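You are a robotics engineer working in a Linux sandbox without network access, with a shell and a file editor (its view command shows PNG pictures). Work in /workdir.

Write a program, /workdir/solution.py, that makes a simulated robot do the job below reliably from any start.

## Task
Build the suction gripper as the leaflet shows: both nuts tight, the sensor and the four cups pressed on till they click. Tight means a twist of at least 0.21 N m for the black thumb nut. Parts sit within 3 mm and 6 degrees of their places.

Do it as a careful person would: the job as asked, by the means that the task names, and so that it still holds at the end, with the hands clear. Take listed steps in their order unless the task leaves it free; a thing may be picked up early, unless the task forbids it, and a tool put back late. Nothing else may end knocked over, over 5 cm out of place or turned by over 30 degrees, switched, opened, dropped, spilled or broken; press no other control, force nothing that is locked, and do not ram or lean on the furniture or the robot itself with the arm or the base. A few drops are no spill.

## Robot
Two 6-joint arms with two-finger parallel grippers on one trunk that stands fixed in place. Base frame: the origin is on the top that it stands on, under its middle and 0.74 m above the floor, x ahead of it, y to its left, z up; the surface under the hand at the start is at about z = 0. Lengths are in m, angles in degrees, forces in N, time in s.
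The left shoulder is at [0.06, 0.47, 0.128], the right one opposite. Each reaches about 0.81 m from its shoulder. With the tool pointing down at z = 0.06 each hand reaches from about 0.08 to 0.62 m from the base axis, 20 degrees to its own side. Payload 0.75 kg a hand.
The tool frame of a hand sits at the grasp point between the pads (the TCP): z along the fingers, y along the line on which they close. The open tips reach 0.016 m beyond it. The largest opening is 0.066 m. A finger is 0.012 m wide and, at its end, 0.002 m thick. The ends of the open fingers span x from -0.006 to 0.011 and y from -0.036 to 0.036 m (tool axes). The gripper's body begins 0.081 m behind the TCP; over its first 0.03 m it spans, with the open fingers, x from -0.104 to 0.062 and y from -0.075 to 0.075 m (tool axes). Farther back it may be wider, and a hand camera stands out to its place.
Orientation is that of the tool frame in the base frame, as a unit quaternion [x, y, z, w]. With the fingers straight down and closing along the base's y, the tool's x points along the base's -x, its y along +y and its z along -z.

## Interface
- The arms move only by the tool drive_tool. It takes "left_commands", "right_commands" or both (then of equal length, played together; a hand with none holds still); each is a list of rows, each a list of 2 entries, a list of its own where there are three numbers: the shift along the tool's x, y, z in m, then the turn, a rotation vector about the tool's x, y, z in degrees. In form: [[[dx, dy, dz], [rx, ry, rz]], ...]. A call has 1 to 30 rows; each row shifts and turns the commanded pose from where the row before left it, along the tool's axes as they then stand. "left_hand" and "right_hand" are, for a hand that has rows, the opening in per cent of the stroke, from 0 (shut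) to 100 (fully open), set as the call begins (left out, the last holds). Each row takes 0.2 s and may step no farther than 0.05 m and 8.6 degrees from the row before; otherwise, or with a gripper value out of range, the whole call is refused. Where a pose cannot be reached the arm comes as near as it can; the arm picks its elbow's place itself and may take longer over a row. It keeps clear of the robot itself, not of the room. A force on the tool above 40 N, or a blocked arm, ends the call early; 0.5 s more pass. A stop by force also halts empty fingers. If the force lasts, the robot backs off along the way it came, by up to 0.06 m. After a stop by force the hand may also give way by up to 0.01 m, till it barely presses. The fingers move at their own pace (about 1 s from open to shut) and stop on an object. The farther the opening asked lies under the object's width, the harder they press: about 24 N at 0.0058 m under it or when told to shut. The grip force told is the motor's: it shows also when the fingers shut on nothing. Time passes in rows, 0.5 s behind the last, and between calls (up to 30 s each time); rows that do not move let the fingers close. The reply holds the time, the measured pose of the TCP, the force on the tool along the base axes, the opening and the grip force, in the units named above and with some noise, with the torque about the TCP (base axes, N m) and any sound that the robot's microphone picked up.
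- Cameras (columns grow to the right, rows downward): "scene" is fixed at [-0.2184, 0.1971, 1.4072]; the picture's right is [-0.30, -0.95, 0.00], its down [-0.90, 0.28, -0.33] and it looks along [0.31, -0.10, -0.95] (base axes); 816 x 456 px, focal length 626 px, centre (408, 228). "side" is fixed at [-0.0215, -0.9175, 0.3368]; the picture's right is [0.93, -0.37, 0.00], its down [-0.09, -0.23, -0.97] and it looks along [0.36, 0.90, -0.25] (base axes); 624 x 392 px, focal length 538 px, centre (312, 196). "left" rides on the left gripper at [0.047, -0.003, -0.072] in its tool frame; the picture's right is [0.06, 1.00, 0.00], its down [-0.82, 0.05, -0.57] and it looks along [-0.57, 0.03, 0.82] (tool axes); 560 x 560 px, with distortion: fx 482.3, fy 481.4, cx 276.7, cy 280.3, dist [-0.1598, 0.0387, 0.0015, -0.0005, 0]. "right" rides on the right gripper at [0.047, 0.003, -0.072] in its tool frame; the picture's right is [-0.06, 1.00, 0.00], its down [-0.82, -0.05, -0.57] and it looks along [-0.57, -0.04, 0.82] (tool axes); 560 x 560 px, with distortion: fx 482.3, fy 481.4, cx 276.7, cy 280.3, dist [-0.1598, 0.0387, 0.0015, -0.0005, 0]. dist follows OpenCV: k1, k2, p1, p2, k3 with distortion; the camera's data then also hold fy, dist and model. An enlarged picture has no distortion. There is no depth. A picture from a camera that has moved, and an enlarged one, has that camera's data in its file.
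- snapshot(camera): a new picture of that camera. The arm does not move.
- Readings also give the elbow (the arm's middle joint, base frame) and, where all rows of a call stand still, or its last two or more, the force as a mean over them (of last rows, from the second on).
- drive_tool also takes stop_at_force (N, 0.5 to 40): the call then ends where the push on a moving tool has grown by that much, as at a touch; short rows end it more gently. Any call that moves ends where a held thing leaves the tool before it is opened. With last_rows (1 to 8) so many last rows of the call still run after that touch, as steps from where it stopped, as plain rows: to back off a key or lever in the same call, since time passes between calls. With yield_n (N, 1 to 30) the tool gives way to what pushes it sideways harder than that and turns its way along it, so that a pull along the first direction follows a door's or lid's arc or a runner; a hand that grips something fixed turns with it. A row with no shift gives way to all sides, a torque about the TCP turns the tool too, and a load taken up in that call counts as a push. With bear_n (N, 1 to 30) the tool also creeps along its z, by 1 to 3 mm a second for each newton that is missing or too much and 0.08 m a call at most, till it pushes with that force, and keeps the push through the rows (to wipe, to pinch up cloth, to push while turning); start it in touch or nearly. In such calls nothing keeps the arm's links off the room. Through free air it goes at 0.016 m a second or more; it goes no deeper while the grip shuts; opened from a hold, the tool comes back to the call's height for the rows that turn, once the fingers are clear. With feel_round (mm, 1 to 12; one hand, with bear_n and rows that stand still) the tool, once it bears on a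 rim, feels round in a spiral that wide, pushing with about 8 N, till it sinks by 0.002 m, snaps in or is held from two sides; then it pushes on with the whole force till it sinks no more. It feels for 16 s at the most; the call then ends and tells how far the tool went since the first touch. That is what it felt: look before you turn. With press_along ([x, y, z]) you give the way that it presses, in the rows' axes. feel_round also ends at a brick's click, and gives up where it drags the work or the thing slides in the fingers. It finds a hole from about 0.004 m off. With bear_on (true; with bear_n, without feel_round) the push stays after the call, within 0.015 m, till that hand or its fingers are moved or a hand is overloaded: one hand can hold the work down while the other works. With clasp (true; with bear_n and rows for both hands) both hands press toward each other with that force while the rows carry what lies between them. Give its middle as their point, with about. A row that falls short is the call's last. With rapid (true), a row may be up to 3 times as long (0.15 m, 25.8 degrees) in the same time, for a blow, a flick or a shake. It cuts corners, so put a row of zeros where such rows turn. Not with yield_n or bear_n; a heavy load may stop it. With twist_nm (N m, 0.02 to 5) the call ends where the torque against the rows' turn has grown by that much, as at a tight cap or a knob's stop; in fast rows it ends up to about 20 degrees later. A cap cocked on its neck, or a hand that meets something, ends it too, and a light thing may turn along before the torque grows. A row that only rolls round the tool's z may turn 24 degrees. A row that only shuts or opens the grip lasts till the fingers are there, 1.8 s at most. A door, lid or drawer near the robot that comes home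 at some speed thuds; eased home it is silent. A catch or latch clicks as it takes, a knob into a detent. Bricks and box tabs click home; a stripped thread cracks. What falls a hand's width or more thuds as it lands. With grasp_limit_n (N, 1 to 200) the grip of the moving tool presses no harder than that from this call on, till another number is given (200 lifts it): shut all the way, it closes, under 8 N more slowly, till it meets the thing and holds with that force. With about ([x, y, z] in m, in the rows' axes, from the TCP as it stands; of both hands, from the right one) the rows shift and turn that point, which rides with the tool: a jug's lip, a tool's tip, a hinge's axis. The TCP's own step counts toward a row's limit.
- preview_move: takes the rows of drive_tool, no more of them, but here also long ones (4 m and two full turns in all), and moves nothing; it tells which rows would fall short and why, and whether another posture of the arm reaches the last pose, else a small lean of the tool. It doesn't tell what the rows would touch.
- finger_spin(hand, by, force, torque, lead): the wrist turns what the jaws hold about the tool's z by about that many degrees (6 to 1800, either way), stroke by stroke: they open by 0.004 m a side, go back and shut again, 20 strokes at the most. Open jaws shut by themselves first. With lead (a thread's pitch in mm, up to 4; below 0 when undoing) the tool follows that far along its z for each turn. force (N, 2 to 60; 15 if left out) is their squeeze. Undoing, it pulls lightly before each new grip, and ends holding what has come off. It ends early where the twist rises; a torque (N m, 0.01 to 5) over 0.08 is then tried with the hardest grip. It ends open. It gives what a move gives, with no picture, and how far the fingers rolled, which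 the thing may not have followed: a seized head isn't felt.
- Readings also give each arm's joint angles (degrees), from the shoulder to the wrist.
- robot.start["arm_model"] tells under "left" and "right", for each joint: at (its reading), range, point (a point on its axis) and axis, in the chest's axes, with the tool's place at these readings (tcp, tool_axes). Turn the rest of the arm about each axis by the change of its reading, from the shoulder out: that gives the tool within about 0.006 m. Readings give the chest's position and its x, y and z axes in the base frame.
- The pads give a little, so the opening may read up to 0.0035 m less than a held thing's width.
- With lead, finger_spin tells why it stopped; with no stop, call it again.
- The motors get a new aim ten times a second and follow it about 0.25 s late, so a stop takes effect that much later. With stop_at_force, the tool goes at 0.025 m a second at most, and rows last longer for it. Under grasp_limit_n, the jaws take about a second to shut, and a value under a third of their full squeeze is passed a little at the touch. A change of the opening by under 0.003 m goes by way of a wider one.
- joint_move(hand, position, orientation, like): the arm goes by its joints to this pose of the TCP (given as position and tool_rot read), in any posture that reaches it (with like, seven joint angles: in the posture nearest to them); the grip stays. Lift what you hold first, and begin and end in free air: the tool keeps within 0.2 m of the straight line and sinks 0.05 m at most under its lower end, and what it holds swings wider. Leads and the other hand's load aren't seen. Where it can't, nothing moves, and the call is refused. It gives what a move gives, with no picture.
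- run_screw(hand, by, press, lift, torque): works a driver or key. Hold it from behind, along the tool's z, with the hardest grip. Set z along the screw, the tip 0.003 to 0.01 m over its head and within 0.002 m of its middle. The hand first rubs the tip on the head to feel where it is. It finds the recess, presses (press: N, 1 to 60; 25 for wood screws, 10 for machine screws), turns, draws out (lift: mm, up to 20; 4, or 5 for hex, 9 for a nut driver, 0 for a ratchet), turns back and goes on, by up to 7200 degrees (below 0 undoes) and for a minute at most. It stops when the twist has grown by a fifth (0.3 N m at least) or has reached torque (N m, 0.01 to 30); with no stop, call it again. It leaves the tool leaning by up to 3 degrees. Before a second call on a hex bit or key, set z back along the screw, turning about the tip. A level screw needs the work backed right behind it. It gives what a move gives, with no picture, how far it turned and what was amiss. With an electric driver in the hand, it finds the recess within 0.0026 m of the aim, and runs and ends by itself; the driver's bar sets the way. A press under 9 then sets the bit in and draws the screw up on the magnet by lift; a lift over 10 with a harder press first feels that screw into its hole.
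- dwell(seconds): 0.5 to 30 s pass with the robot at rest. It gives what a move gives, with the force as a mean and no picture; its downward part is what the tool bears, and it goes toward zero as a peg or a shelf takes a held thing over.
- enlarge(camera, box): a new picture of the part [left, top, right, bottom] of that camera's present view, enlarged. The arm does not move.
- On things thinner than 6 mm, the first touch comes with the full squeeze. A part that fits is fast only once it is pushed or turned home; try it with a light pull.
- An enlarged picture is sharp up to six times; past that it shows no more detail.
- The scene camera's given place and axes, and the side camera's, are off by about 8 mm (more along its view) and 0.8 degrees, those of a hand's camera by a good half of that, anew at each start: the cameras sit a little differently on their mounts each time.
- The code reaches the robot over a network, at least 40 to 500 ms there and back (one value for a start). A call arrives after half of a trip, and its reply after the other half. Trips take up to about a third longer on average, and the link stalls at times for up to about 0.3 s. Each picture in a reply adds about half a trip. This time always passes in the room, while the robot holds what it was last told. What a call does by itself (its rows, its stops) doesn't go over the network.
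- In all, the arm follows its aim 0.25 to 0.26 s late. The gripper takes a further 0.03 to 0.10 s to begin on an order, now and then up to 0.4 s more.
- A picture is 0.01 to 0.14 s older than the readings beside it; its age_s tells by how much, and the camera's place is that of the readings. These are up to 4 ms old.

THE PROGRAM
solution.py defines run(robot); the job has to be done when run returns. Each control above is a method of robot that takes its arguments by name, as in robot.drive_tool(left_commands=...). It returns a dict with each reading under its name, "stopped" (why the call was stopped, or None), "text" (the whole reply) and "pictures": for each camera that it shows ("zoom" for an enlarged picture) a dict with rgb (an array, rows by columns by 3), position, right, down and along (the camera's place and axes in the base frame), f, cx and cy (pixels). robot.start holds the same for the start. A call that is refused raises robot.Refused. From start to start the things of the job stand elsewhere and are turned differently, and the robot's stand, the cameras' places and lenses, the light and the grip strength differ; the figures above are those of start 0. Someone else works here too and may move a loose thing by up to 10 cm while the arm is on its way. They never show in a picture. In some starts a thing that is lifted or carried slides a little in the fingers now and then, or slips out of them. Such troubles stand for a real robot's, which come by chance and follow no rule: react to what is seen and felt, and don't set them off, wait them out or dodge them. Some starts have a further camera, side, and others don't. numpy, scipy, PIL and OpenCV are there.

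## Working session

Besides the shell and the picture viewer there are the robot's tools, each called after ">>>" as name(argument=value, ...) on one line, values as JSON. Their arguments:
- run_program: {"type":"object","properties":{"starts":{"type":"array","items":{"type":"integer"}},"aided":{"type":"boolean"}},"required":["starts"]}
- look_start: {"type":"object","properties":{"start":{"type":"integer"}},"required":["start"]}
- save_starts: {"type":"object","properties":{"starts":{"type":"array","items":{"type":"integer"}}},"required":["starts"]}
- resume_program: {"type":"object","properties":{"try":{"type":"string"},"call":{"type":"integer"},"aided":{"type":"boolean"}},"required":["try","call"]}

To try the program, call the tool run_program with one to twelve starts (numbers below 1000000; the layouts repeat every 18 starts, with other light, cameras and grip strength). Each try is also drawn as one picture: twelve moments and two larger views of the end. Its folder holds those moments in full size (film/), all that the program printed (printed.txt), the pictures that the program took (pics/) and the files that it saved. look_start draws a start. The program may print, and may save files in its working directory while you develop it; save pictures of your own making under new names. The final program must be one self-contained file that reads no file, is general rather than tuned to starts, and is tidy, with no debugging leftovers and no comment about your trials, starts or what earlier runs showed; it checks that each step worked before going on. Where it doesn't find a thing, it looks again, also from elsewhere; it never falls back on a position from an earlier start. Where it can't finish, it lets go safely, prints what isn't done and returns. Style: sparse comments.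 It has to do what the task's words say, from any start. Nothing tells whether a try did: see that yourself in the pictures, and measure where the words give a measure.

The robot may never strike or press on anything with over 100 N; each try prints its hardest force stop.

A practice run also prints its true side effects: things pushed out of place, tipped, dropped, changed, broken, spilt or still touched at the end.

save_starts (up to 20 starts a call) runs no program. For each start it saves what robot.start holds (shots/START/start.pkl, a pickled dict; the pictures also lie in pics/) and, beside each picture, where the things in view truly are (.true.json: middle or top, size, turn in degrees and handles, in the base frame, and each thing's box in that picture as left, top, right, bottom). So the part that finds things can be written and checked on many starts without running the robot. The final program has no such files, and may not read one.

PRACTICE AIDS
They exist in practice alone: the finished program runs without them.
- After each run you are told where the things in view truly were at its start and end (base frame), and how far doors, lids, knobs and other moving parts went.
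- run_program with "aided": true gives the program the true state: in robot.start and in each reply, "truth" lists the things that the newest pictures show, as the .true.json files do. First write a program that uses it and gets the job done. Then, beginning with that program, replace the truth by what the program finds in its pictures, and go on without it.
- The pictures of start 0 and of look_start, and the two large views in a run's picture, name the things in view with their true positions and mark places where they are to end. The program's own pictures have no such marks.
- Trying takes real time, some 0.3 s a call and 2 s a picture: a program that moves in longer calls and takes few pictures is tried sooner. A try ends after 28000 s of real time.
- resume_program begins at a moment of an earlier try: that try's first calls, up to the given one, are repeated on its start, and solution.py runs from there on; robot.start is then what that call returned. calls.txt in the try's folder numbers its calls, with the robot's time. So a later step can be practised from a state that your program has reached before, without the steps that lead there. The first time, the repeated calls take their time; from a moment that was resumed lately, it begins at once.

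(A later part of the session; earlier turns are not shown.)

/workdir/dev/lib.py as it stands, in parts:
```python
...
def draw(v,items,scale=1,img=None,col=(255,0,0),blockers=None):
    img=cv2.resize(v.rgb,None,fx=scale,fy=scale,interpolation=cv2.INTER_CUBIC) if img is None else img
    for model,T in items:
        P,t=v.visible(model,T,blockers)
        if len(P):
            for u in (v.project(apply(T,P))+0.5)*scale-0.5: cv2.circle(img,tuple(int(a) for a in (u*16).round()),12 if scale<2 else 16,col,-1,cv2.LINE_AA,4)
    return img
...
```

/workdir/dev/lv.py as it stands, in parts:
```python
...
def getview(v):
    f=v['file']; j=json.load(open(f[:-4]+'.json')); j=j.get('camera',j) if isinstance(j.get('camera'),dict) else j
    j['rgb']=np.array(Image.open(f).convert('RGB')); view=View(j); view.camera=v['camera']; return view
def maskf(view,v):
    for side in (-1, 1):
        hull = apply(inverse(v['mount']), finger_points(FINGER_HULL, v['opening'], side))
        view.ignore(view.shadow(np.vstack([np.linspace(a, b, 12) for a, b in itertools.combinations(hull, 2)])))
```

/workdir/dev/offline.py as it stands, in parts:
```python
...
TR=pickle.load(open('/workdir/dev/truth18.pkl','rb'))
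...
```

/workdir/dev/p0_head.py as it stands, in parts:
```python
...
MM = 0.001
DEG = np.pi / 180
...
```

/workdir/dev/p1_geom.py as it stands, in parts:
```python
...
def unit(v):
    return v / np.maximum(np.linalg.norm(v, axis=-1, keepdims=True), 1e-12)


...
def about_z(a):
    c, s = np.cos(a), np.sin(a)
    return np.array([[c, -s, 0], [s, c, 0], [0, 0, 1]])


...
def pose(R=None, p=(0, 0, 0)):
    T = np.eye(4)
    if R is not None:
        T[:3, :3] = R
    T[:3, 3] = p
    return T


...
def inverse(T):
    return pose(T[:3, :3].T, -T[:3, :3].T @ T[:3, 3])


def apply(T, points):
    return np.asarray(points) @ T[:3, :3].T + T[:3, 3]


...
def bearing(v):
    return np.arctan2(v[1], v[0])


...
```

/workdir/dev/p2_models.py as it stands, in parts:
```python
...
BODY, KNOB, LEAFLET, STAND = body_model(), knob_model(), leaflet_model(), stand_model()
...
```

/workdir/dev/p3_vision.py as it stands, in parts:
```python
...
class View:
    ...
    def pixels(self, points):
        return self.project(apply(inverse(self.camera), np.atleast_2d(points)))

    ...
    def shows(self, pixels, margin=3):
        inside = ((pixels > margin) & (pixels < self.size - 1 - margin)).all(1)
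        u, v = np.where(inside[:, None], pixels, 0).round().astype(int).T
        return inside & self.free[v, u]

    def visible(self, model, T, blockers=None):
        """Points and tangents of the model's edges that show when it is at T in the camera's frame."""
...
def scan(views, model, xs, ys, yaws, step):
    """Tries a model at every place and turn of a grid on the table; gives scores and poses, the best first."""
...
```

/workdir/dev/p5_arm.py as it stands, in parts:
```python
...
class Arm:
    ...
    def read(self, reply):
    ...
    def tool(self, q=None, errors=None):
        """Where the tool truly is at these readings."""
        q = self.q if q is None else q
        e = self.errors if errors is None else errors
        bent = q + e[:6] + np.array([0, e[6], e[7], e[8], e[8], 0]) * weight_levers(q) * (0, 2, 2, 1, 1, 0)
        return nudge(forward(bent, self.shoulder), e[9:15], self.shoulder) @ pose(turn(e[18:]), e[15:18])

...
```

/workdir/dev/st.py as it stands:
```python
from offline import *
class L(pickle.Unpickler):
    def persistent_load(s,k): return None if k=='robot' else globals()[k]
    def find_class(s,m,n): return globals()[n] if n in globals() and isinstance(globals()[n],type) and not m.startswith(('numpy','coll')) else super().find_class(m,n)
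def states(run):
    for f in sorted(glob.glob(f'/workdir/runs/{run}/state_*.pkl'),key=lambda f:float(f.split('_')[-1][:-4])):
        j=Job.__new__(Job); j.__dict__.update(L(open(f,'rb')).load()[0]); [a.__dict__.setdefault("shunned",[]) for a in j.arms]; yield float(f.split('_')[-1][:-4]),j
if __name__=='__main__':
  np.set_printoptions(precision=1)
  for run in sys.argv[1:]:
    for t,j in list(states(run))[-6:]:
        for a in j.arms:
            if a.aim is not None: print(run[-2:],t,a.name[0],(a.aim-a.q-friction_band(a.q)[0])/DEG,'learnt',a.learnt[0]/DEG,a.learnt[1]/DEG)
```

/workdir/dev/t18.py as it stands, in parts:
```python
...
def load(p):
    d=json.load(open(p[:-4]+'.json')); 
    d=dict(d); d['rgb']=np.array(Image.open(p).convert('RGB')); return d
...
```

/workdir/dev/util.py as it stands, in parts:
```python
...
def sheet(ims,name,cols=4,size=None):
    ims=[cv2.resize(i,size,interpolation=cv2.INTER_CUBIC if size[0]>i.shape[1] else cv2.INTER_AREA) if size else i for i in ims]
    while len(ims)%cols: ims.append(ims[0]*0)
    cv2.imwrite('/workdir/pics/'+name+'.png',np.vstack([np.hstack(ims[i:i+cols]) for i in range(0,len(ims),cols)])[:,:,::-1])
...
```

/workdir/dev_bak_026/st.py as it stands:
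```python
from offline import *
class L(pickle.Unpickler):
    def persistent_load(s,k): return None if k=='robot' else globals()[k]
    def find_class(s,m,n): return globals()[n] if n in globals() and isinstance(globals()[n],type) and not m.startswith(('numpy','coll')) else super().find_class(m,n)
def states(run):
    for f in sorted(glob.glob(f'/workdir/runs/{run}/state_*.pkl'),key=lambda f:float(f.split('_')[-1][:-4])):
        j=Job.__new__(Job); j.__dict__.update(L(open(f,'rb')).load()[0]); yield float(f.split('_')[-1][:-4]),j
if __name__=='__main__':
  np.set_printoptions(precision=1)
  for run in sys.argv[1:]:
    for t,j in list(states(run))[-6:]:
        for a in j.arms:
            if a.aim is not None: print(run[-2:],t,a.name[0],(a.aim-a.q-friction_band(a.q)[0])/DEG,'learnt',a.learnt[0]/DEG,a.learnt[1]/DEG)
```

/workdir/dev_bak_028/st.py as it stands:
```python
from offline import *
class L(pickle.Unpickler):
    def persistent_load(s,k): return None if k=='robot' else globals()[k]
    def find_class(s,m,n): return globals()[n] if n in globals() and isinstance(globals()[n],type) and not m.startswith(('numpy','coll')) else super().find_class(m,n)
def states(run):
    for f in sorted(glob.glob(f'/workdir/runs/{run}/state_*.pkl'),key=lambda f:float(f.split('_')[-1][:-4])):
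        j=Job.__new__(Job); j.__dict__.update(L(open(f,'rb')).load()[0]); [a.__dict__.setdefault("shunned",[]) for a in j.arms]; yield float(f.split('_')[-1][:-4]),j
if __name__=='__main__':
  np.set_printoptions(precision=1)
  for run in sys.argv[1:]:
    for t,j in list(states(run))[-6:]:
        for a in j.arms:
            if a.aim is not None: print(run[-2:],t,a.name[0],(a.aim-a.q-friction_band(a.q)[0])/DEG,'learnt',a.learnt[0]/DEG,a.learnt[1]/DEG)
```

View /workdir/runs/029_start71/film.png

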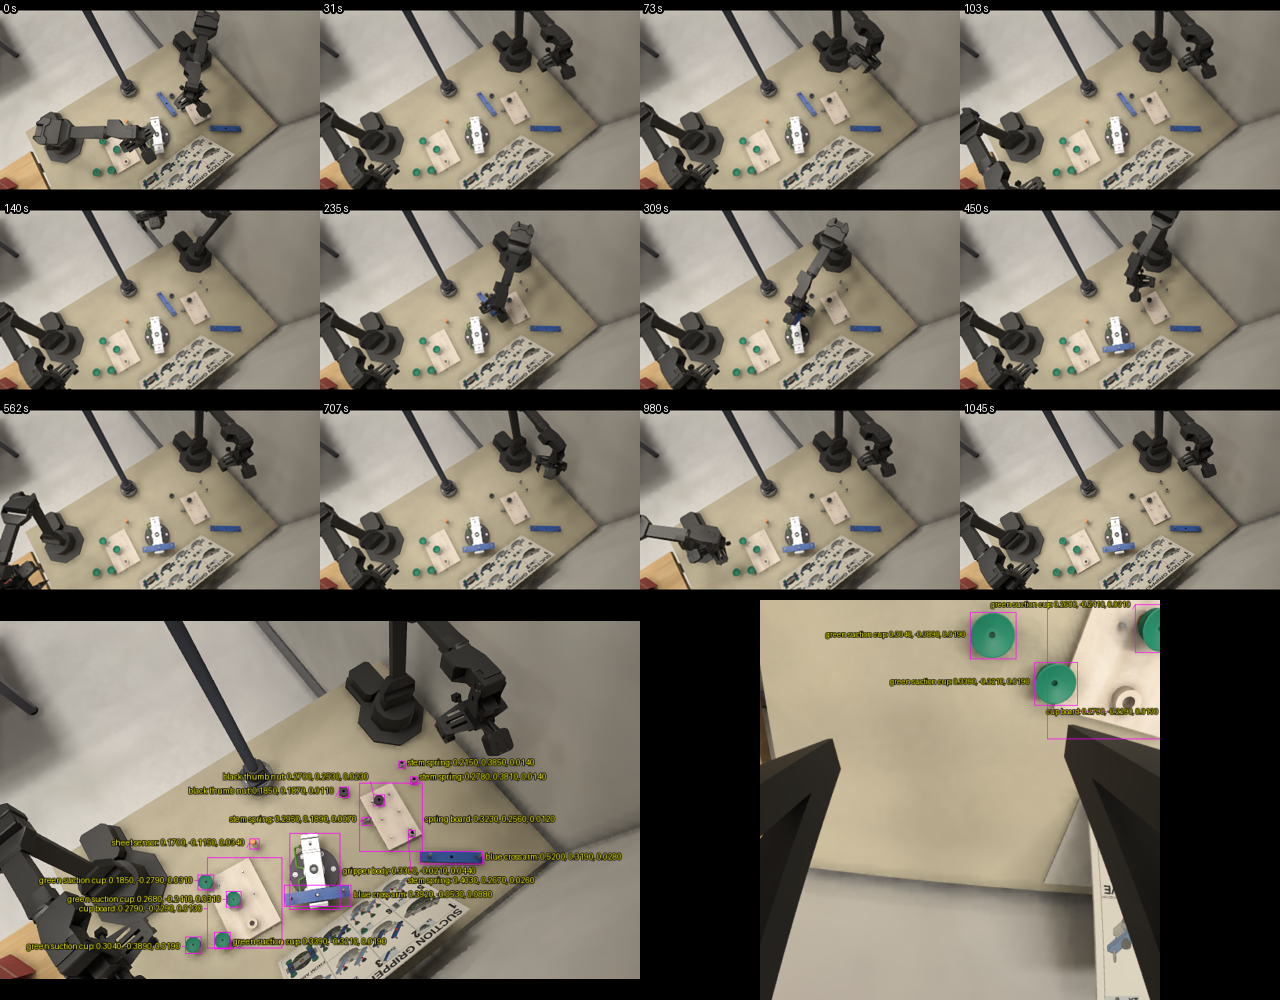

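```bash
cd /workdir/dev; cat offline.py; cat t16.py | head -30; cat sv.py; grep -n "loose" ../runs/029_start71/log.txt | cut -c1-900
```

```text
from lib import *
TR=pickle.load(open('/workdir/dev/truth18.pkl','rb'))
KN={'blue cross arm':CROSS_ARM,'stem spring':SPRING,'black thumb nut':NUT,'green suction cup':CUP,'sheet sensor':SENSOR}
class Fake:
    def __init__(s,n): s.start=pickle.load(open(f'/workdir/shots/{n}/start.pkl','rb'))
def part_from(t):
    k=KN[t['name']]; T=k.resting(np.array([*t['centre'][:2],max(t['foot_top_z'][0],0)]),t['tilt']*DEG,(t['yaw']+(90 if k in (CROSS_ARM,SPRING) else 0))*DEG); return Part(k,T)
BOARDS=(SPRING_BOARD,CUP_BOARD)
from st import *
import re
np.set_printoptions(suppress=True,precision=1,linewidth=200)
rows=[]
for run in sorted(glob.glob('/workdir/runs/02[68]*')):
    V=pickle.load(open(run+'/views.pkl','rb')); L_=open(run+'/log.txt').read().split('\n')
    j=list(states(run.split('/')[-1]))[-1][1]; body=j.body()
    for i,l in enumerate(L_):
        m=re.match(r' *([\d.]+) +fit \w+ seat:([a-z ]+)\[',l)
        if m:
            obs=[x for x in L_[i:i+14] if 'observe' in x][:2]
            for k,o in enumerate(obs):
                t=float(o.split()[0]); v=min(V,key=lambda v:abs(v['clock']-t))
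                tool=v['camera']@inverse(v['mount']); 
                if not v['held']: continue
                P=(tool@v['held'][1])[:3,3]
                s=tool[:2,:3]@SIGHT@unit(body[:2,3]-P[:2])
                mm=re.search(r'M\(([\d.]+),(\d+)',o)
                c=apply(inverse(v['camera']),body[:3,3]+0.05*Z)
                rows.append((m[2],k,s,np.arccos(unit(c)[2])/DEG,int(mm[2]),float(mm[1]),run[-2:],t,np.arccos(-v['camera'][2,2])/DEG))
for kind in ('cup','spring','sensor','thumb nut','cross arm'):
  for k in (0,1):
    r=sorted([r for r in rows if r[0]==kind and r[1]==k],key=lambda r:r[4])
    print(kind,k,len(r),' | '.join(f'{x[4]} s{x[2]:.2f} a{x[3]:.0f} t{x[8]:.0f}' for x in r[:12 if kind=='cup' else 4]))
r=sorted([r for r in rows if r[0]=='cup' and r[1]==0],key=lambda r:r[2]); print(' | '.join(f's{x[2]:.2f} a{x[3]:.0f} t{x[8]:.0f} {x[4]}' for x in r[:25]))
# sv.py run t0 t1 cols size: sheet of hand views between two clocks
from lv import *
from util import sheet
run,a,b,cols,size=sys.argv[1],float(sys.argv[2]),float(sys.argv[3]),int(sys.argv[4]),int(sys.argv[5])
ims=[]
for v in load(run):
    if a<=v['clock']<=b:
        im=cv2.resize(np.array(Image.open(v['file']).convert('RGB')),(size,size),interpolation=cv2.INTER_AREA); cv2.putText(im,f"{v['clock']} {v['arm']}",(3,14),0,0.5,(255,255,255),1); ims.append(im)
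sheet(ims,'a',min(cols,len(ims)))
10: 183.2   loose cross arm@[202. 139.  27.] lean 0 cup@[ 338. -318.   18.] lean 0 cup@[ 266. -239.   30.] lean 0 cup@[ 304. -387.   18.] lean 0 cup@[ 184. -278.   30.] lean 0 sensor@[ 166. -115.   33.] lean 0 spring@[289. 195.   6.] lean 90 spring@[394. 273.  26.] lean 0 spring@[269. 383.  14.] lean 1 spring@[ 526. -169.    7.] lean 88 spring@[208. 387.  14.] lean 0 thumb nut@[180. 192.  11.] lean 0 thumb nut@[264. 256.  23.] lean 0
```

```bash
cd /workdir/dev; cat lv.py; python3 sv.py 029_start71 46 184 5 300
```

```text
from lib import *
from PIL import Image
def load(run):
    V=pickle.load(open(f'/workdir/runs/{run}/views.pkl','rb'))
    fs=[f for f in glob.glob(f'/workdir/runs/{run}/pics/*.png') if f.endswith(('left.png','right.png')) and '/000_' not in f]
    fs.sort(key=lambda f:int(f.split('/')[-1].split('_')[0]))
    if len(fs)!=len(V): print('count',run,len(fs),len(V))
    for f,v in zip(fs,V): v['file']=f
    return V[:len(fs)]
def getview(v):
    f=v['file']; j=json.load(open(f[:-4]+'.json')); j=j.get('camera',j) if isinstance(j.get('camera'),dict) else j
    j['rgb']=np.array(Image.open(f).convert('RGB')); view=View(j); view.camera=v['camera']; return view
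def maskf(view,v):
    for side in (-1, 1):
        hull = apply(inverse(v['mount']), finger_points(FINGER_HULL, v['opening'], side))
        view.ignore(view.shadow(np.vstack([np.linspace(a, b, 12) for a, b in itertools.combinations(hull, 2)])))
```

View /workdir/pics/a.png

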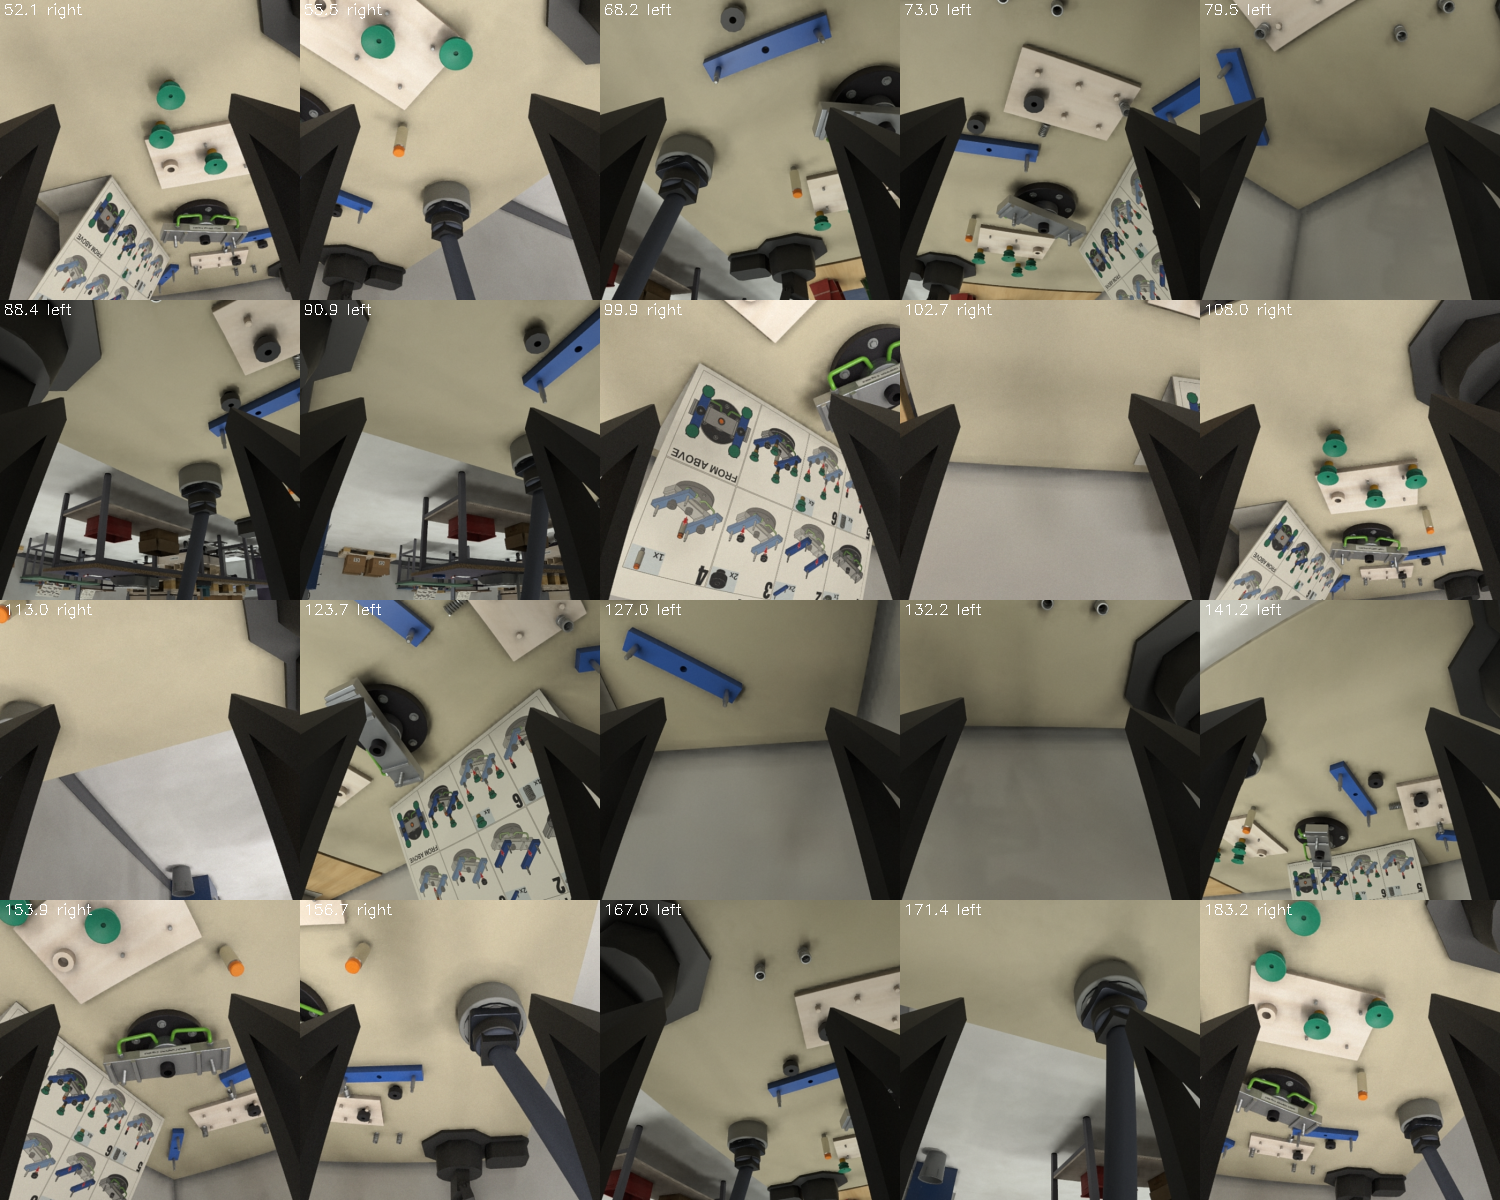

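```bash
cd /workdir/dev; cat > t19.py <<'E'
from st import *
import re
for run in sorted(glob.glob('/workdir/runs/02[689]_*')):
    r=run.split('/')[-1]
    try: t,j=next(states(r))
    except StopIteration: continue
    V=pickle.load(open(run+'/views.pkl','rb'))
    tr=[t for v in V for t in v['truth'] if t['name']=='leaflet']
    n=int(r.split('start')[1]); t18=[t for t in TR[n%18] if t['name']=='leaflet']
    sc=json.load(open(run+'/pics/000_scene.json'))
    print(r,(j.leaflet[:2,3]/MM).round(),round(bearing(j.leaflet[:3,0])/DEG),tr and (tr[0]['centre'],tr[0]['yaw']),t18 and (t18[0]['centre'],t18[0]['yaw']),'cam',sc['position'],sc['f'])
E
python3 t19.py
```

```text
026_start32 [568. -18.] 0 ([0.564, -0.025, 0.133], -90.0) ([0.564, -0.025, 0.133], -90.0) cam [-0.0574, -0.3078, 1.0726] 513.0
026_start40 [511.   1.] 0 ([0.518, -0.002, 0.133], -91.0) ([0.518, -0.002, 0.133], -91.0) cam [-0.1221, -0.0107, 1.0837] 626.4
026_start41 [540.  67.] -4 ([0.545, 0.071, 0.133], -92.0) [] cam [0.2687, 0.269, 1.0589] 432.9
026_start43 [601.  42.] 0 ([0.592, 0.039, 0.133], -90.0) ([0.592, 0.039, 0.133], -90.0) cam [-0.0861, 0.0272, 1.4369] 626.4
026_start45 [467.  27.] 0 ([0.464, 0.025, 0.133], -90.0) ([0.464, 0.025, 0.133], -90.0) cam [-0.172, 0.2217, 1.1071] 607.8
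026_start46 [592.  19.] 0 ([0.593, 0.018, 0.133], -90.0) [] cam [0.0412, -0.1078, 1.1251] 514.8
026_start47 [609.  -2.] 0 ([0.609, -0.009, 0.133], -90.0) [] cam [0.3834, 0.2937, 1.1069] 453.0
026_start49 [623.  36.] -2 ([0.616, 0.026, 0.133], -92.0) [] cam [0.493, 0.1197, 1.4643] 626.4
026_start52 [563. -22.] 2 ([0.564, -0.025, 0.133], -90.0) ([0.564, -0.025, 0.133], -90.0) cam [0.4257, 0.2181, 1.4285] 626.4
026_start53 [560. -16.] 2 ([0.564, -0.025, 0.133], -90.0) [] cam [0.0765, -0.0958, 1.1344] 466.4
028_start54 [539. -53.] 0 [] ([0.541, -0.052, 0.133], -89.0) cam [-0.0834, 0.0058, 0.6476] 344.4
028_start55 [571. -32.] 0 [] ([0.564, -0.025, 0.133], -90.0) cam [-0.0216, -0.2244, 1.0417] 463.3
028_start56 [501. -20.] 0 [] ([0.507, -0.008, 0.133], -90.0) cam [-0.002, 0.1183, 1.1007] 526.7
028_start57 [555. -30.] 0 [] ([0.554, -0.037, 0.133], -90.0) cam [0.5669, -0.2378, 1.4175] 611.7
028_start58 [513.   7.] 0 [] ([0.518, -0.002, 0.133], -91.0) cam [-0.1231, 0.0825, 1.0889] 626.4
028_start59 [542.  66.] -2 [] [] cam [0.1038, 0.3315, 1.3986] 626.4
028_start60 [567.  80.] 0 [] ([0.564, 0.075, 0.133], -90.0) cam [-0.1437, 0.0136, 1.0337] 626.4
028_start61 [600.  43.] 0 [] ([0.592, 0.039, 0.133], -90.0) cam [-0.2039, 0.1352, 1.3969] 626.4
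028_start62 [564. -19.] 0 [] ([0.563, -0.027, 0.133], -90.0) cam [0.1858, -0.1079, 1.441] 582.9
028_start63 [469.  26.] 0 [] ([0.464, 0.025, 0.133], -90.0) cam [-0.1472, 0.0685, 1.1309] 626.4
028_start64 [592.  18.] 0 [] [] cam [-0.0002, 0.1559, 1.1168] 624.2
028_start65 [609.  -3.] 0 [] [] cam [0.3661, 0.183, 1.4929] 617.0
029_start66 [519. -21.] 0 ([0.514, -0.025, 0.133], -90.0) ([0.514, -0.025, 0.133], -90.0) cam [-0.0739, 0.0208, 1.137] 626.4
029_start67 [622.  30.] -2 ([0.616, 0.026, 0.133], -92.0) [] cam [0.5666, 0.1736, 1.4458] 626.4
029_start68 [566. -17.] 0 ([0.564, -0.025, 0.133], -90.0) ([0.564, -0.025, 0.133], -90.0) cam [-0.003, -0.1269, 1.1273] 554.0
029_start69 [545. -16.] 2 ([0.547, -0.014, 0.133], -88.0) ([0.547, -0.014, 0.133], -88.0) cam [-0.0522, 0.3013, 1.3855] 626.4
029_start70 [563. -22.] 2 ([0.564, -0.025, 0.133], -90.0) ([0.564, -0.025, 0.133], -90.0) cam [0.1451, -0.1037, 1.4517] 626.4
029_start71 [560.  98.] 0 ([0.564, -0.025, 0.133], -90.0) [] cam [0.4886, -0.0953, 1.1307] 502.3
029_start72 [540. -49.] 2 ([0.541, -0.052, 0.133], -89.0) ([0.541, -0.052, 0.133], -89.0) cam [-0.0203, 0.2362, 1.0873] 500.8
029_start73 [569. -17.] 0 ([0.564, -0.025, 0.133], -90.0) ([0.564, -0.025, 0.133], -90.0) cam [-0.086, 0.0176, 0.6467] 299.7
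029_start74 [500. -18.] 0 ([0.507, -0.008, 0.133], -90.0) ([0.507, -0.008, 0.133], -90.0) cam [-0.1894, -0.0665, 1.049] 626.4
029_start76 [511.   3.] -2 ([0.518, -0.002, 0.133], -91.0) ([0.518, -0.002, 0.133], -91.0) cam [-0.1774, -0.0302, 1.0622] 626.4
029_start77 [540.  67.] -2 ([0.545, 0.071, 0.133], -92.0) [] cam [0.2875, 0.2332, 1.0645] 430.8
```

```bash
cd /workdir/runs; for d in 0*_start*; do [ -f $d/log.txt ] && grep -n "thud\|slid\|left the\|leaves\|slipped\|shifted" $d/log.txt | awk -v d=$d '{print d, $0}' | cut -c1-150 | head -4; done | grep -v "^029" | head -40; echo; for s in 66 67 69 76; do echo == $s; grep "DROP\|!!\|= plan\|move_aside\|put " 029_start$s/log.txt | tail -n 42 | cut -c1-200 | awk '!/= plan/ || n++<100' | head -0; grep -n "DROP" 029_start$s/log.txt; done
```

```text
018_start5 187: 682.8   stopped stopped in row 6 (right hand): the held thing left the tool; the comma (0.03, -0.04)
018_start5 194: 726.2   stopped stopped in row 6 (right hand): the held thing left the tool; the comma (0.03, -0.01)
018_start6 163: 543.2   stopped stopped in row 6 (left hand): the held thing left the tool; the comman (0.08, 0.02)
018_start8 128: 545.8   stopped stopped in row 5 (right hand): the held thing left the tool; the comma (0.0, -0.01)
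018_start8 152: 621.3   stopped stopped in row 6 (right hand): the held thing left the tool; the comma (-0.01, -0.03)
021_start11 358:1006.5    heard thud
021_start11 429:1177.9    !! sight Trouble('it has shifted in the fingers') ['sight:1847', 'check_hold:1820']
021_start5 175: 581.7     !! grasp Trouble('it has shifted in the fingers') ['grasp:1800', 'check_hold:1820']
021_start8 340:1119.3     !! grasp Trouble('it has shifted in the fingers') ['grasp:1800', 'check_hold:1820']
021_start8 356:1183.9     !! grasp Trouble('it has shifted in the fingers') ['grasp:1800', 'check_hold:1820']
021_start8 386:1265.4    heard thud
021_start8 477:1494.0    heard thud
021_start9 411:1068.6    heard thud
026_start40 423:1639.2      !! grasp Trouble('it has shifted in the fingers') ['grasp:1887', 'check_hold:1905']
028_start59 37: 301.6     stopped stopped in row 8 (left hand): the held thing left the tool; the comman 
028_start63 48: 332.0      !! grasp Trouble('it has slipped out') ['grasp:1900', 'check_hold:1916']
028_start63 50: 333.4    stopped stopped in row 1 (left hand): the held thing left the tool; the comman 
028_start64 431:1831.0     !! sight Trouble('it has shifted in the fingers') ['sight:1945', 'check_hold:1918']

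== 66
24: 202.8    DROP cross arm 80 [314.  -24.9  91.8]
102: 403.9    DROP thumb nut 46 [121.4 171.1  74.2]
369:1341.9    DROP spring 60 [393.9 287.9  86.9]
534:1781.1    DROP cup 47 [ 169.5 -324.6   94.3]
== 67
24: 234.6    DROP cross arm 71 [383.3 234.2  91.1]
110: 506.4    DROP thumb nut 66 [155.6  -2.3  83.8]
325:1318.8    DROP sensor 98 [ 259.5 -285.6  160.8]
401:1630.0    DROP spring 93 [367.1 492.6 119.7]
644:2364.2    DROP cup 47 [471.2  44.6  88. ]
== 69
52: 319.7    DROP cross arm 104 [148.3 259.7 116.6]
109: 519.0    DROP thumb nut 97 [102.2  50.3 115.8]
== 76
30: 238.2    DROP cross arm 41 [204.6 212.6  60. ]
104: 518.3    DROP thumb nut 100 [366.  474.6 136.2]
324:1391.2    DROP sensor 105 [ 321.3 -310.3  167.6]
```

```bash
cd /workdir/runs; f() { awk -v a=$2 -v b=$3 '$1+0>=a && $1+0<=b' 029_start$1/log.txt | grep -v "observe\|stroke\|settle\|in hand\|  plan\|^ *[0-9.]* *r " | cut -c1-190 | head -$4; }; t=$(grep DROP 029_start66/log.txt | tail -1 | awk '{print $1}'); f 66 $t 9999 400 | grep -v "fit\|press\|heard\|feel" | awk 'NR<8 || /None, None|!!|move_aside/' | head -24;  t=$(grep DROP 029_start69/log.txt | tail -1 | awk '{print $1}'); echo; f 69 $t 9999 400 | head -14; echo; t=$(grep DROP 029_start76/log.txt | tail -1 | awk '{print $1}'); f 76 $t 9999 400 | head -14
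```

```text
1781.1    DROP cup 47 [ 169.5 -324.6   94.3]
1784.4    !! fetch Trouble('it has slipped out') ['fetch:1843', 'grasp:2316', 'check_hold:1917']
1784.4   recover
1786.3    find_body
1802.8   fetch seat:cup[-70.  68.]
1802.8    = plan (cup@[ 200. -395.   18.] lean 1, <right grip -20 cost 1.6 tilt 21 at [ 206. -392.   44.] lean 1 way 1.0>, None) 2s
1802.8    inspect cup@[ 200. -395.   18.] lean 1 right
1854.2    = plan (cup@[ 116. -339.   15.] lean 76, None, None) 26s
1891.5    = plan (cup@[ 117. -340.   16.] lean 76, None, None) 25s
1891.5     !! make_room Trouble('no room to take it') ['make_room:1863']
1928.6    = plan (cup@[ 117. -340.   16.] lean 76, None, None) 22s
1959.6    = plan (cup@[ 116. -339.   15.] lean 76, None, None) 24s
1959.6     !! make_room Trouble('no room to take it') ['make_room:1863']
1993.1    = plan (cup@[ 116. -339.   15.] lean 76, None, None) 25s
2029.7    = plan (cup@[ 116. -339.   15.] lean 76, None, None) 25s
2029.7     !! make_room Trouble('no room to take it') ['make_room:1863']
2066.7    = plan (cup@[ 116. -339.   15.] lean 76, None, None) 23s
2097.9    = plan (cup@[ 117. -339.   15.] lean 75, None, None) 21s
2097.9     !! make_room Trouble('no room to take it') ['make_room:1863']
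2126.7    = plan (cup@[ 117. -339.   15.] lean 75, None, None) 22s
2161.2    = plan (cup@[ 117. -340.   17.] lean 77, None, None) 20s
2161.2     !! make_room Trouble('no room to take it') ['make_room:1863']
2192.9    = plan (cup@[ 117. -340.   17.] lean 77, None, None) 25s
2229.4    = plan (cup@[ 116. -339.   15.] lean 76, None, None) 22s

 519.0    DROP thumb nut 97 [102.2  50.3 115.8]
 520.2    heard thud
 522.3    !! fetch Trouble('it has slipped out') ['fetch:1843', 'grasp:2316', 'check_hold:1917']
 522.3   recover
 524.4    find_body
 538.0   fetch seat:thumb nut[-70.   0.]
 538.0    = plan (thumb nut@[307. 407.  11.] lean 1, <left grip -20 cost 0.1 tilt 19 at [315. 404.  25.] lean 1 way 1.0>, <left grip -20 cost 0.1 tilt 20 at [127. 117.  25.] lean 0 way 1.0>)
 538.0    inspect thumb nut@[307. 407.  11.] lean 1 left
 571.7    = inspect True 2s
 571.7    = plan (thumb nut@[310. 408.  11.] lean 1, <left grip -20 cost 0.1 tilt 20 at [318. 406.  25.] lean 1 way 1.0>, <left grip -20 cost 0.1 tilt 20 at [127. 117.  25.] lean 0 way 1.0>)
 571.7     grasp thumb nut@[310. 408.  11.] lean 1 <left grip -20 cost 0.1 tilt 20 at [318. 406.  25.] lean 1 way 1.0>
 615.5     = grasp True 1s
 615.5    held 28.8 [ 0.1  0.1 -0.6 -0.   0.3 -0. ]
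 615.5    put <left grip -20 cost 0.1 tilt 20 at [127. 117.  25.] lean 0 way 1.0>

1391.2    DROP sensor 105 [ 321.3 -310.3  167.6]
1392.5    heard thud
1394.5    !! fetch Trouble('it has slipped out') ['fetch:1843', 'grasp:2316', 'check_hold:1917']
1394.5   recover
1396.8    find_body
1406.5   fetch seat:sensor[0. 0.]
1406.5    = plan (sensor@[ 309. -257.   18.] lean 91, <right grip 90 cost 1.2 tilt 1 at [ 304. -241.   31.] lean 91 way 1.0>, <right grip 90 cost 0.1 tilt 0 at [ 437. -412.   21.] lean 90 wa
1406.5    inspect sensor@[ 309. -257.   18.] lean 91 right
1474.6    = inspect False 28s
1474.6    search sensor
1591.8     inspect sensor@[ 313. -257.   18.] lean 91
1632.2     = inspect False 24s
2045.3     !! search Hopeless('no sensor is to be found') ['search:1673']
2045.3  finish
```

```bash
cd /workdir/dev; cat > t20.py <<'E'
from st import *
from lv import load,getview,maskf
from multiprocessing import Pool
def one(run):
    r=run.split('/')[-1]
    try: t,j=next(states(r))
    except StopIteration: return ''
    V=load(r); L_=open(run+'/log.txt').read().split('\n'); te=float([l for l in L_ if 'explore' in l][0].split()[0])
    views=[]
    for v in V:
        if v['clock']<=te:
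            arm=j.arms[v['arm']=='right']; w=getview(v); maskf(w,v); w.camera=arm.tool(v['q'])@arm.mount; views.append(w)
    t0=time.time()
    f=scan(views,LEAFLET,(0.38,0.72),(-0.25,0.25),np.arange(-12,13,3)*DEG,5*MM); T=f[0][1]; dt=time.time()-t0
    alt=max(scan(views,LEAFLET,(0.38,0.72),ys,np.arange(-6,7,3)*DEG,5*MM)[0][0] for ys in((-0.3,T[1,3]-0.04),(T[1,3]+0.04,0.3)))
    return f'{r} {len(views)} {f[0][0]:.2f} alt {alt:.2f} {((T-j.leaflet)[:2,3]/MM).round()} {dt:.0f}s'
with Pool(2) as p:
    for l in p.map(one,sorted(glob.glob('/workdir/runs/02[89]_*'))): print(l)
E
nproc; time python3 t20.py
```

```text
2
028_start54 6 0.15 alt 0.11 [ 1. -2.] 2s
028_start55 6 0.14 alt 0.11 [-1.  2.] 2s
028_start56 6 0.14 alt 0.11 [-1.  5.] 2s
028_start57 6 0.15 alt 0.11 [ 0. -0.] 2s
028_start58 6 0.14 alt 0.11 [ 2. -7.] 2s
028_start59 6 0.16 alt 0.11 [-2. -1.] 2s
028_start60 6 0.17 alt 0.12 [3. 5.] 2s
028_start61 6 0.18 alt 0.12 [-0. -3.] 2s
028_start62 6 0.16 alt 0.11 [ 1. -1.] 2s
028_start63 6 0.13 alt 0.09 [ 1. -1.] 2s
028_start64 6 0.17 alt 0.12 [-2. -3.] 2s
028_start65 6 0.10 alt 0.09 [ -4. 108.] 2s
029_start66 6 0.11 alt 0.10 [1. 1.] 2s
029_start67 6 0.18 alt 0.13 [-2. -5.] 2s
029_start68 6 0.16 alt 0.11 [ 4. -3.] 2s
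029_start69 6 0.09 alt 0.08 [-0.  6.] 2s
029_start70 6 0.14 alt 0.11 [-3.  2.] 2s
029_start71 6 0.14 alt 0.11 [   0. -118.] 2s
029_start72 6 0.16 alt 0.10 [ 0. -1.] 2s
029_start73 6 0.13 alt 0.10 [ 1. -3.] 1s
029_start74 6 0.12 alt 0.10 [-0.  3.] 1s

029_start76 6 0.14 alt 0.11 [-1. -3.] 2s
029_start77 6 0.15 alt 0.11 [ 0. -2.] 2s
real	0m46.903s
user	1m25.897s
sys	0m1.019s
```

```bash
cd /workdir/dev; cat > t21.py <<'E'
from st import *
from lv import load,getview,maskf
ims=[]
for r in ('028_start65','029_start69'):
    t,j=next(states(r)); V=load(r)
    c=[]
    for v in V[:26]:
        arm=j.arms[v['arm']=='right']; w=getview(v); maskf(w,v); w.camera=arm.tool(v['q'])@arm.mount
        c.append((len(w.visible(LEAFLET,inverse(w.camera)@j.leaflet)[0]),w))
    c.sort(key=lambda x:-x[0])
    for n,w in c[:3]: ims.append(draw(w,[(LEAFLET,inverse(w.camera)@j.leaflet)]))
sheet(ims,'a',3)
E
python3 t21.py
```

```text
(no output)
```

View /workdir/pics/a.png

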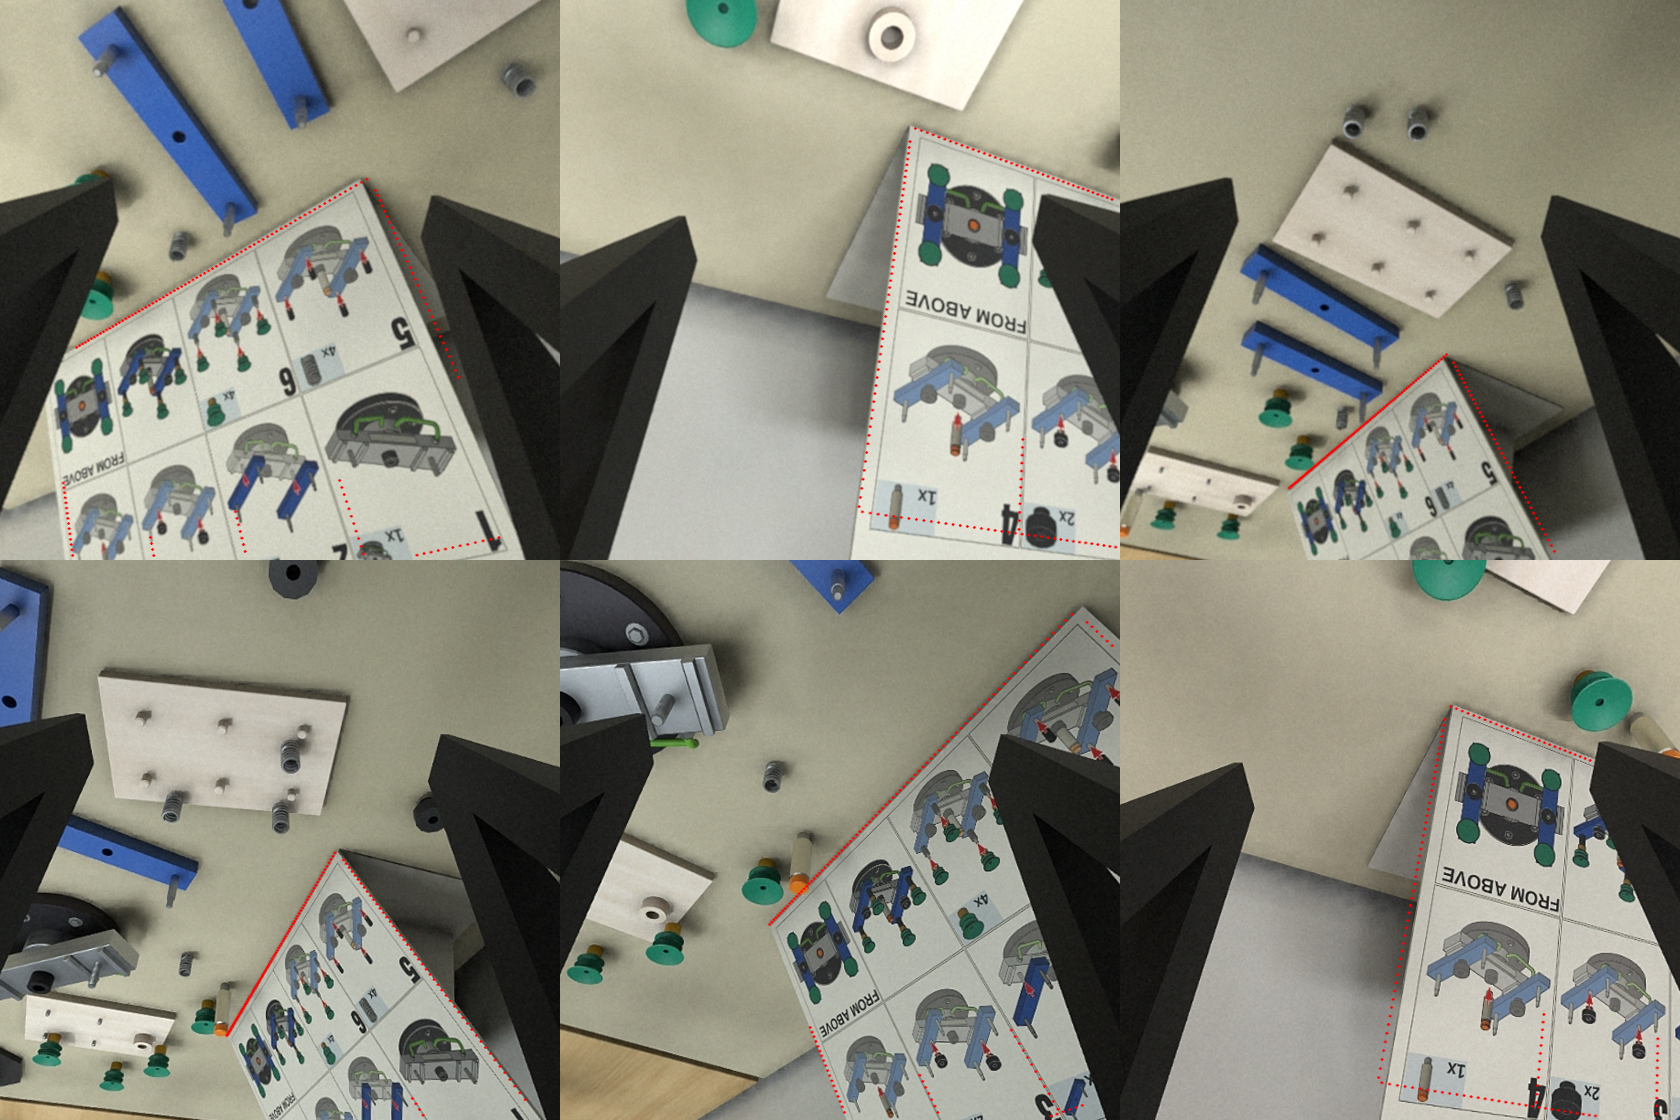

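```bash
cd /workdir/dev; sed -n '/^class Solids/,/^class Model/p' p1_geom.py | head -60; sed -n '/^class Model/,$p' p1_geom.py | head -50; cat > t22.py <<'E'
from st import *
from lv import load,getview,maskf
ims=[]
foot, top = np.array([(-91, 0, 8), (58, 0, 265)])*MM; slope=unit(top-foot)
for r in ('029_start68','029_start72','029_start66','029_start77'):
    t,j=list(states(r))[-1]; V=load(r)
    tr=[t for v in V for t in v['truth'] if t['name']=='leaflet'][0]
    T=pose(about_z((tr['yaw']+90)*DEG),(*tr['centre'][:2],0))
    c=[]
    for v in V[:60]:
        arm=j.arms[v['arm']=='right']; w=getview(v); maskf(w,v); w.camera=arm.tool(v['q'])@arm.mount
        S,Yy=np.meshgrid(np.arange(320,-20,-1.)*MM,np.arange(240,-240,-1.)*MM,indexing='ij')
        P=apply(T,(foot+S.reshape(-1,1)*slope+Yy.reshape(-1,1)*Y)); px=w.pixels(P); ok=w.shows(px)
        if ok.mean()>0.15:
            im=cv2.remap(w.rgb,*px.reshape(*S.shape,2).astype(np.float32).transpose(2,0,1),cv2.INTER_LINEAR)*ok.reshape(*S.shape,1); c.append((ok.mean(),im.astype(np.uint8)))
    c.sort(key=lambda x:-x[0])
    for n,im in c[:3]:
        im=im.copy()
        for y in (-210,-100,0,100,210): im[::4,240-y]=(255,0,0)
        for s in (0,128,256,297): im[320-s,::4]=(255,0,0)
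        ims.append(im)
sheet(ims,'a',3)
E
python3 t22.py
```

```text
class Solids:
    """Convex solids, each the intersection of half-spaces n.p <= d."""

    def __init__(self, planes=()):
        self.planes = list(planes)

    def moved(self, T):
        return Solids(plane @ inverse(T) for plane in self.planes)

    def __add__(self, other):
        return Solids(self.planes + other.planes)

    def table(self):
        sizes = [len(p) for p in self.planes]
        return np.vstack(self.planes), np.cumsum([0] + sizes[:-1])

    def distance(self, points):
        """A lower bound of each point's distance; below zero inside."""
        if not self.planes:
            return np.full(len(points), np.inf)
        planes, starts = self.table()
        return np.maximum.reduceat(planes[:, :3] @ points.T + planes[:, 3:], starts).min(0)

    def hide(self, eye, points, slack=0.25 * MM):
        if not self.planes or not len(points):
            return np.zeros(len(points), bool)
        planes, starts = self.table()
        height = (planes[:, :3] @ eye + planes[:, 3] + slack)[:, None].astype(np.float32)
        rate = planes[:, :3].astype(np.float32) @ (points - eye).T.astype(np.float32)
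        rate[rate == 0] = 1e-12
        t = -height / rate
        enter = np.maximum.reduceat(np.where(rate < 0, t, 0), starts)
        leave = np.minimum.reduceat(np.where(rate > 0, t, 1), starts)
        return (np.maximum(enter, 0) < np.minimum(leave, 1)).any(0)


def circle(count):
    return np.array([heading(a) for a in np.arange(count) * 2 * np.pi / count])


def steps(a, b, length):
    return np.linspace(a, b, int(np.ceil(np.linalg.norm(b - a) / length)) + 1)


def box_skin(lo, hi, grain):
    grid = np.array(list(itertools.product(*(steps(a, b, grain) for a, b in zip(lo, hi)))))
    return grid[(grid[:, :2] == lo[:2]).any(1) | (grid == hi).any(1)]


def box_planes(lo, hi):
    return np.vstack([np.c_[np.eye(3), -np.array(hi)], np.c_[-np.eye(3), np.array(lo)]])


def hull_planes(points):
    """The faces of the points' hull, and planes that touch its edges and corners."""
    normals = unit(np.array([n for n in itertools.product((-1, 0, 1), repeat=3) if any(n)]))
    normals = np.unique(np.vstack([normals, spatial.ConvexHull(points).equations[:, :3]]).round(7), axis=0)
    return np.c_[normals, -(normals @ points.T).max(1)]


class Model:
    """The edges, solids and skin points of a rigid thing; its measures are given in mm."""

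    def __init__(self, spacing=2.0, grain=4.0):
        self.spacing, self.grain = spacing, grain
        self.points = self.tangents = self.skin = np.zeros((0, 3))
        self.flanks = []
        self.solids = Solids()

    def add(self, points, tangents):
        self.points = np.vstack([self.points, points * MM])
        self.tangents = np.vstack([self.tangents, np.broadcast_to(tangents, points.shape)])

    def cover(self, points):
        self.skin = np.vstack([self.skin, points * MM])

    def line(self, a, b):
        a, b = np.array(a, float), np.array(b, float)
        n = max(1, round(np.linalg.norm(b - a) / self.spacing))
        self.add(a + np.outer((np.arange(n) + 0.5) / n, b - a), unit(b - a))

    def ring(self, r, z, x=0, y=0):
        out = circle(max(10, round(2 * np.pi * r / self.spacing)))
        self.add(r * out + (x, y, z), np.cross(Z, out))

    def box(self, lo, hi, edges=True):
        self.solids.planes.append(box_planes(np.array(lo) * MM, np.array(hi) * MM))
        self.cover(box_skin(lo, hi, self.grain))
        for a, b in itertools.combinations(corners(lo, hi), 2):
            if edges and np.sum(a != b) == 1:
                self.line(a, b)

    def lathe(self, profile, x=0, y=0, rings=None, sides=16):
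        """A turned solid through the (radius, height) points of the profile."""
        for (r0, z0), (r1, z1) in zip(profile, profile[1:]):
            if z1 > z0:
                flank = np.array([x, y, r0, z0, r1, z1]) * MM
                self.flanks.append(flank)
                self.solids.planes.append(cone_planes(*flank, sides))
        for a, b in zip(profile, profile[1:] + [(0, profile[-1][1])]):
            for r, z in steps(np.array(a), np.array(b), self.grain)[:-1]:
                self.cover(r * circle(4 * int(np.pi * r / self.grain / 2 + 1)) + (x, y, z))
        for i in range(len(profile)) if rings is None else rings:
            self.ring(*profile[i], x, y)

    def join(self, other, T, edges=True):
        """Takes in another model that stands upright at T."""
        self.solids += other.solids.moved(T)
        self.skin = np.vstack([self.skin, apply(T, other.skin)])
        if edges:
```

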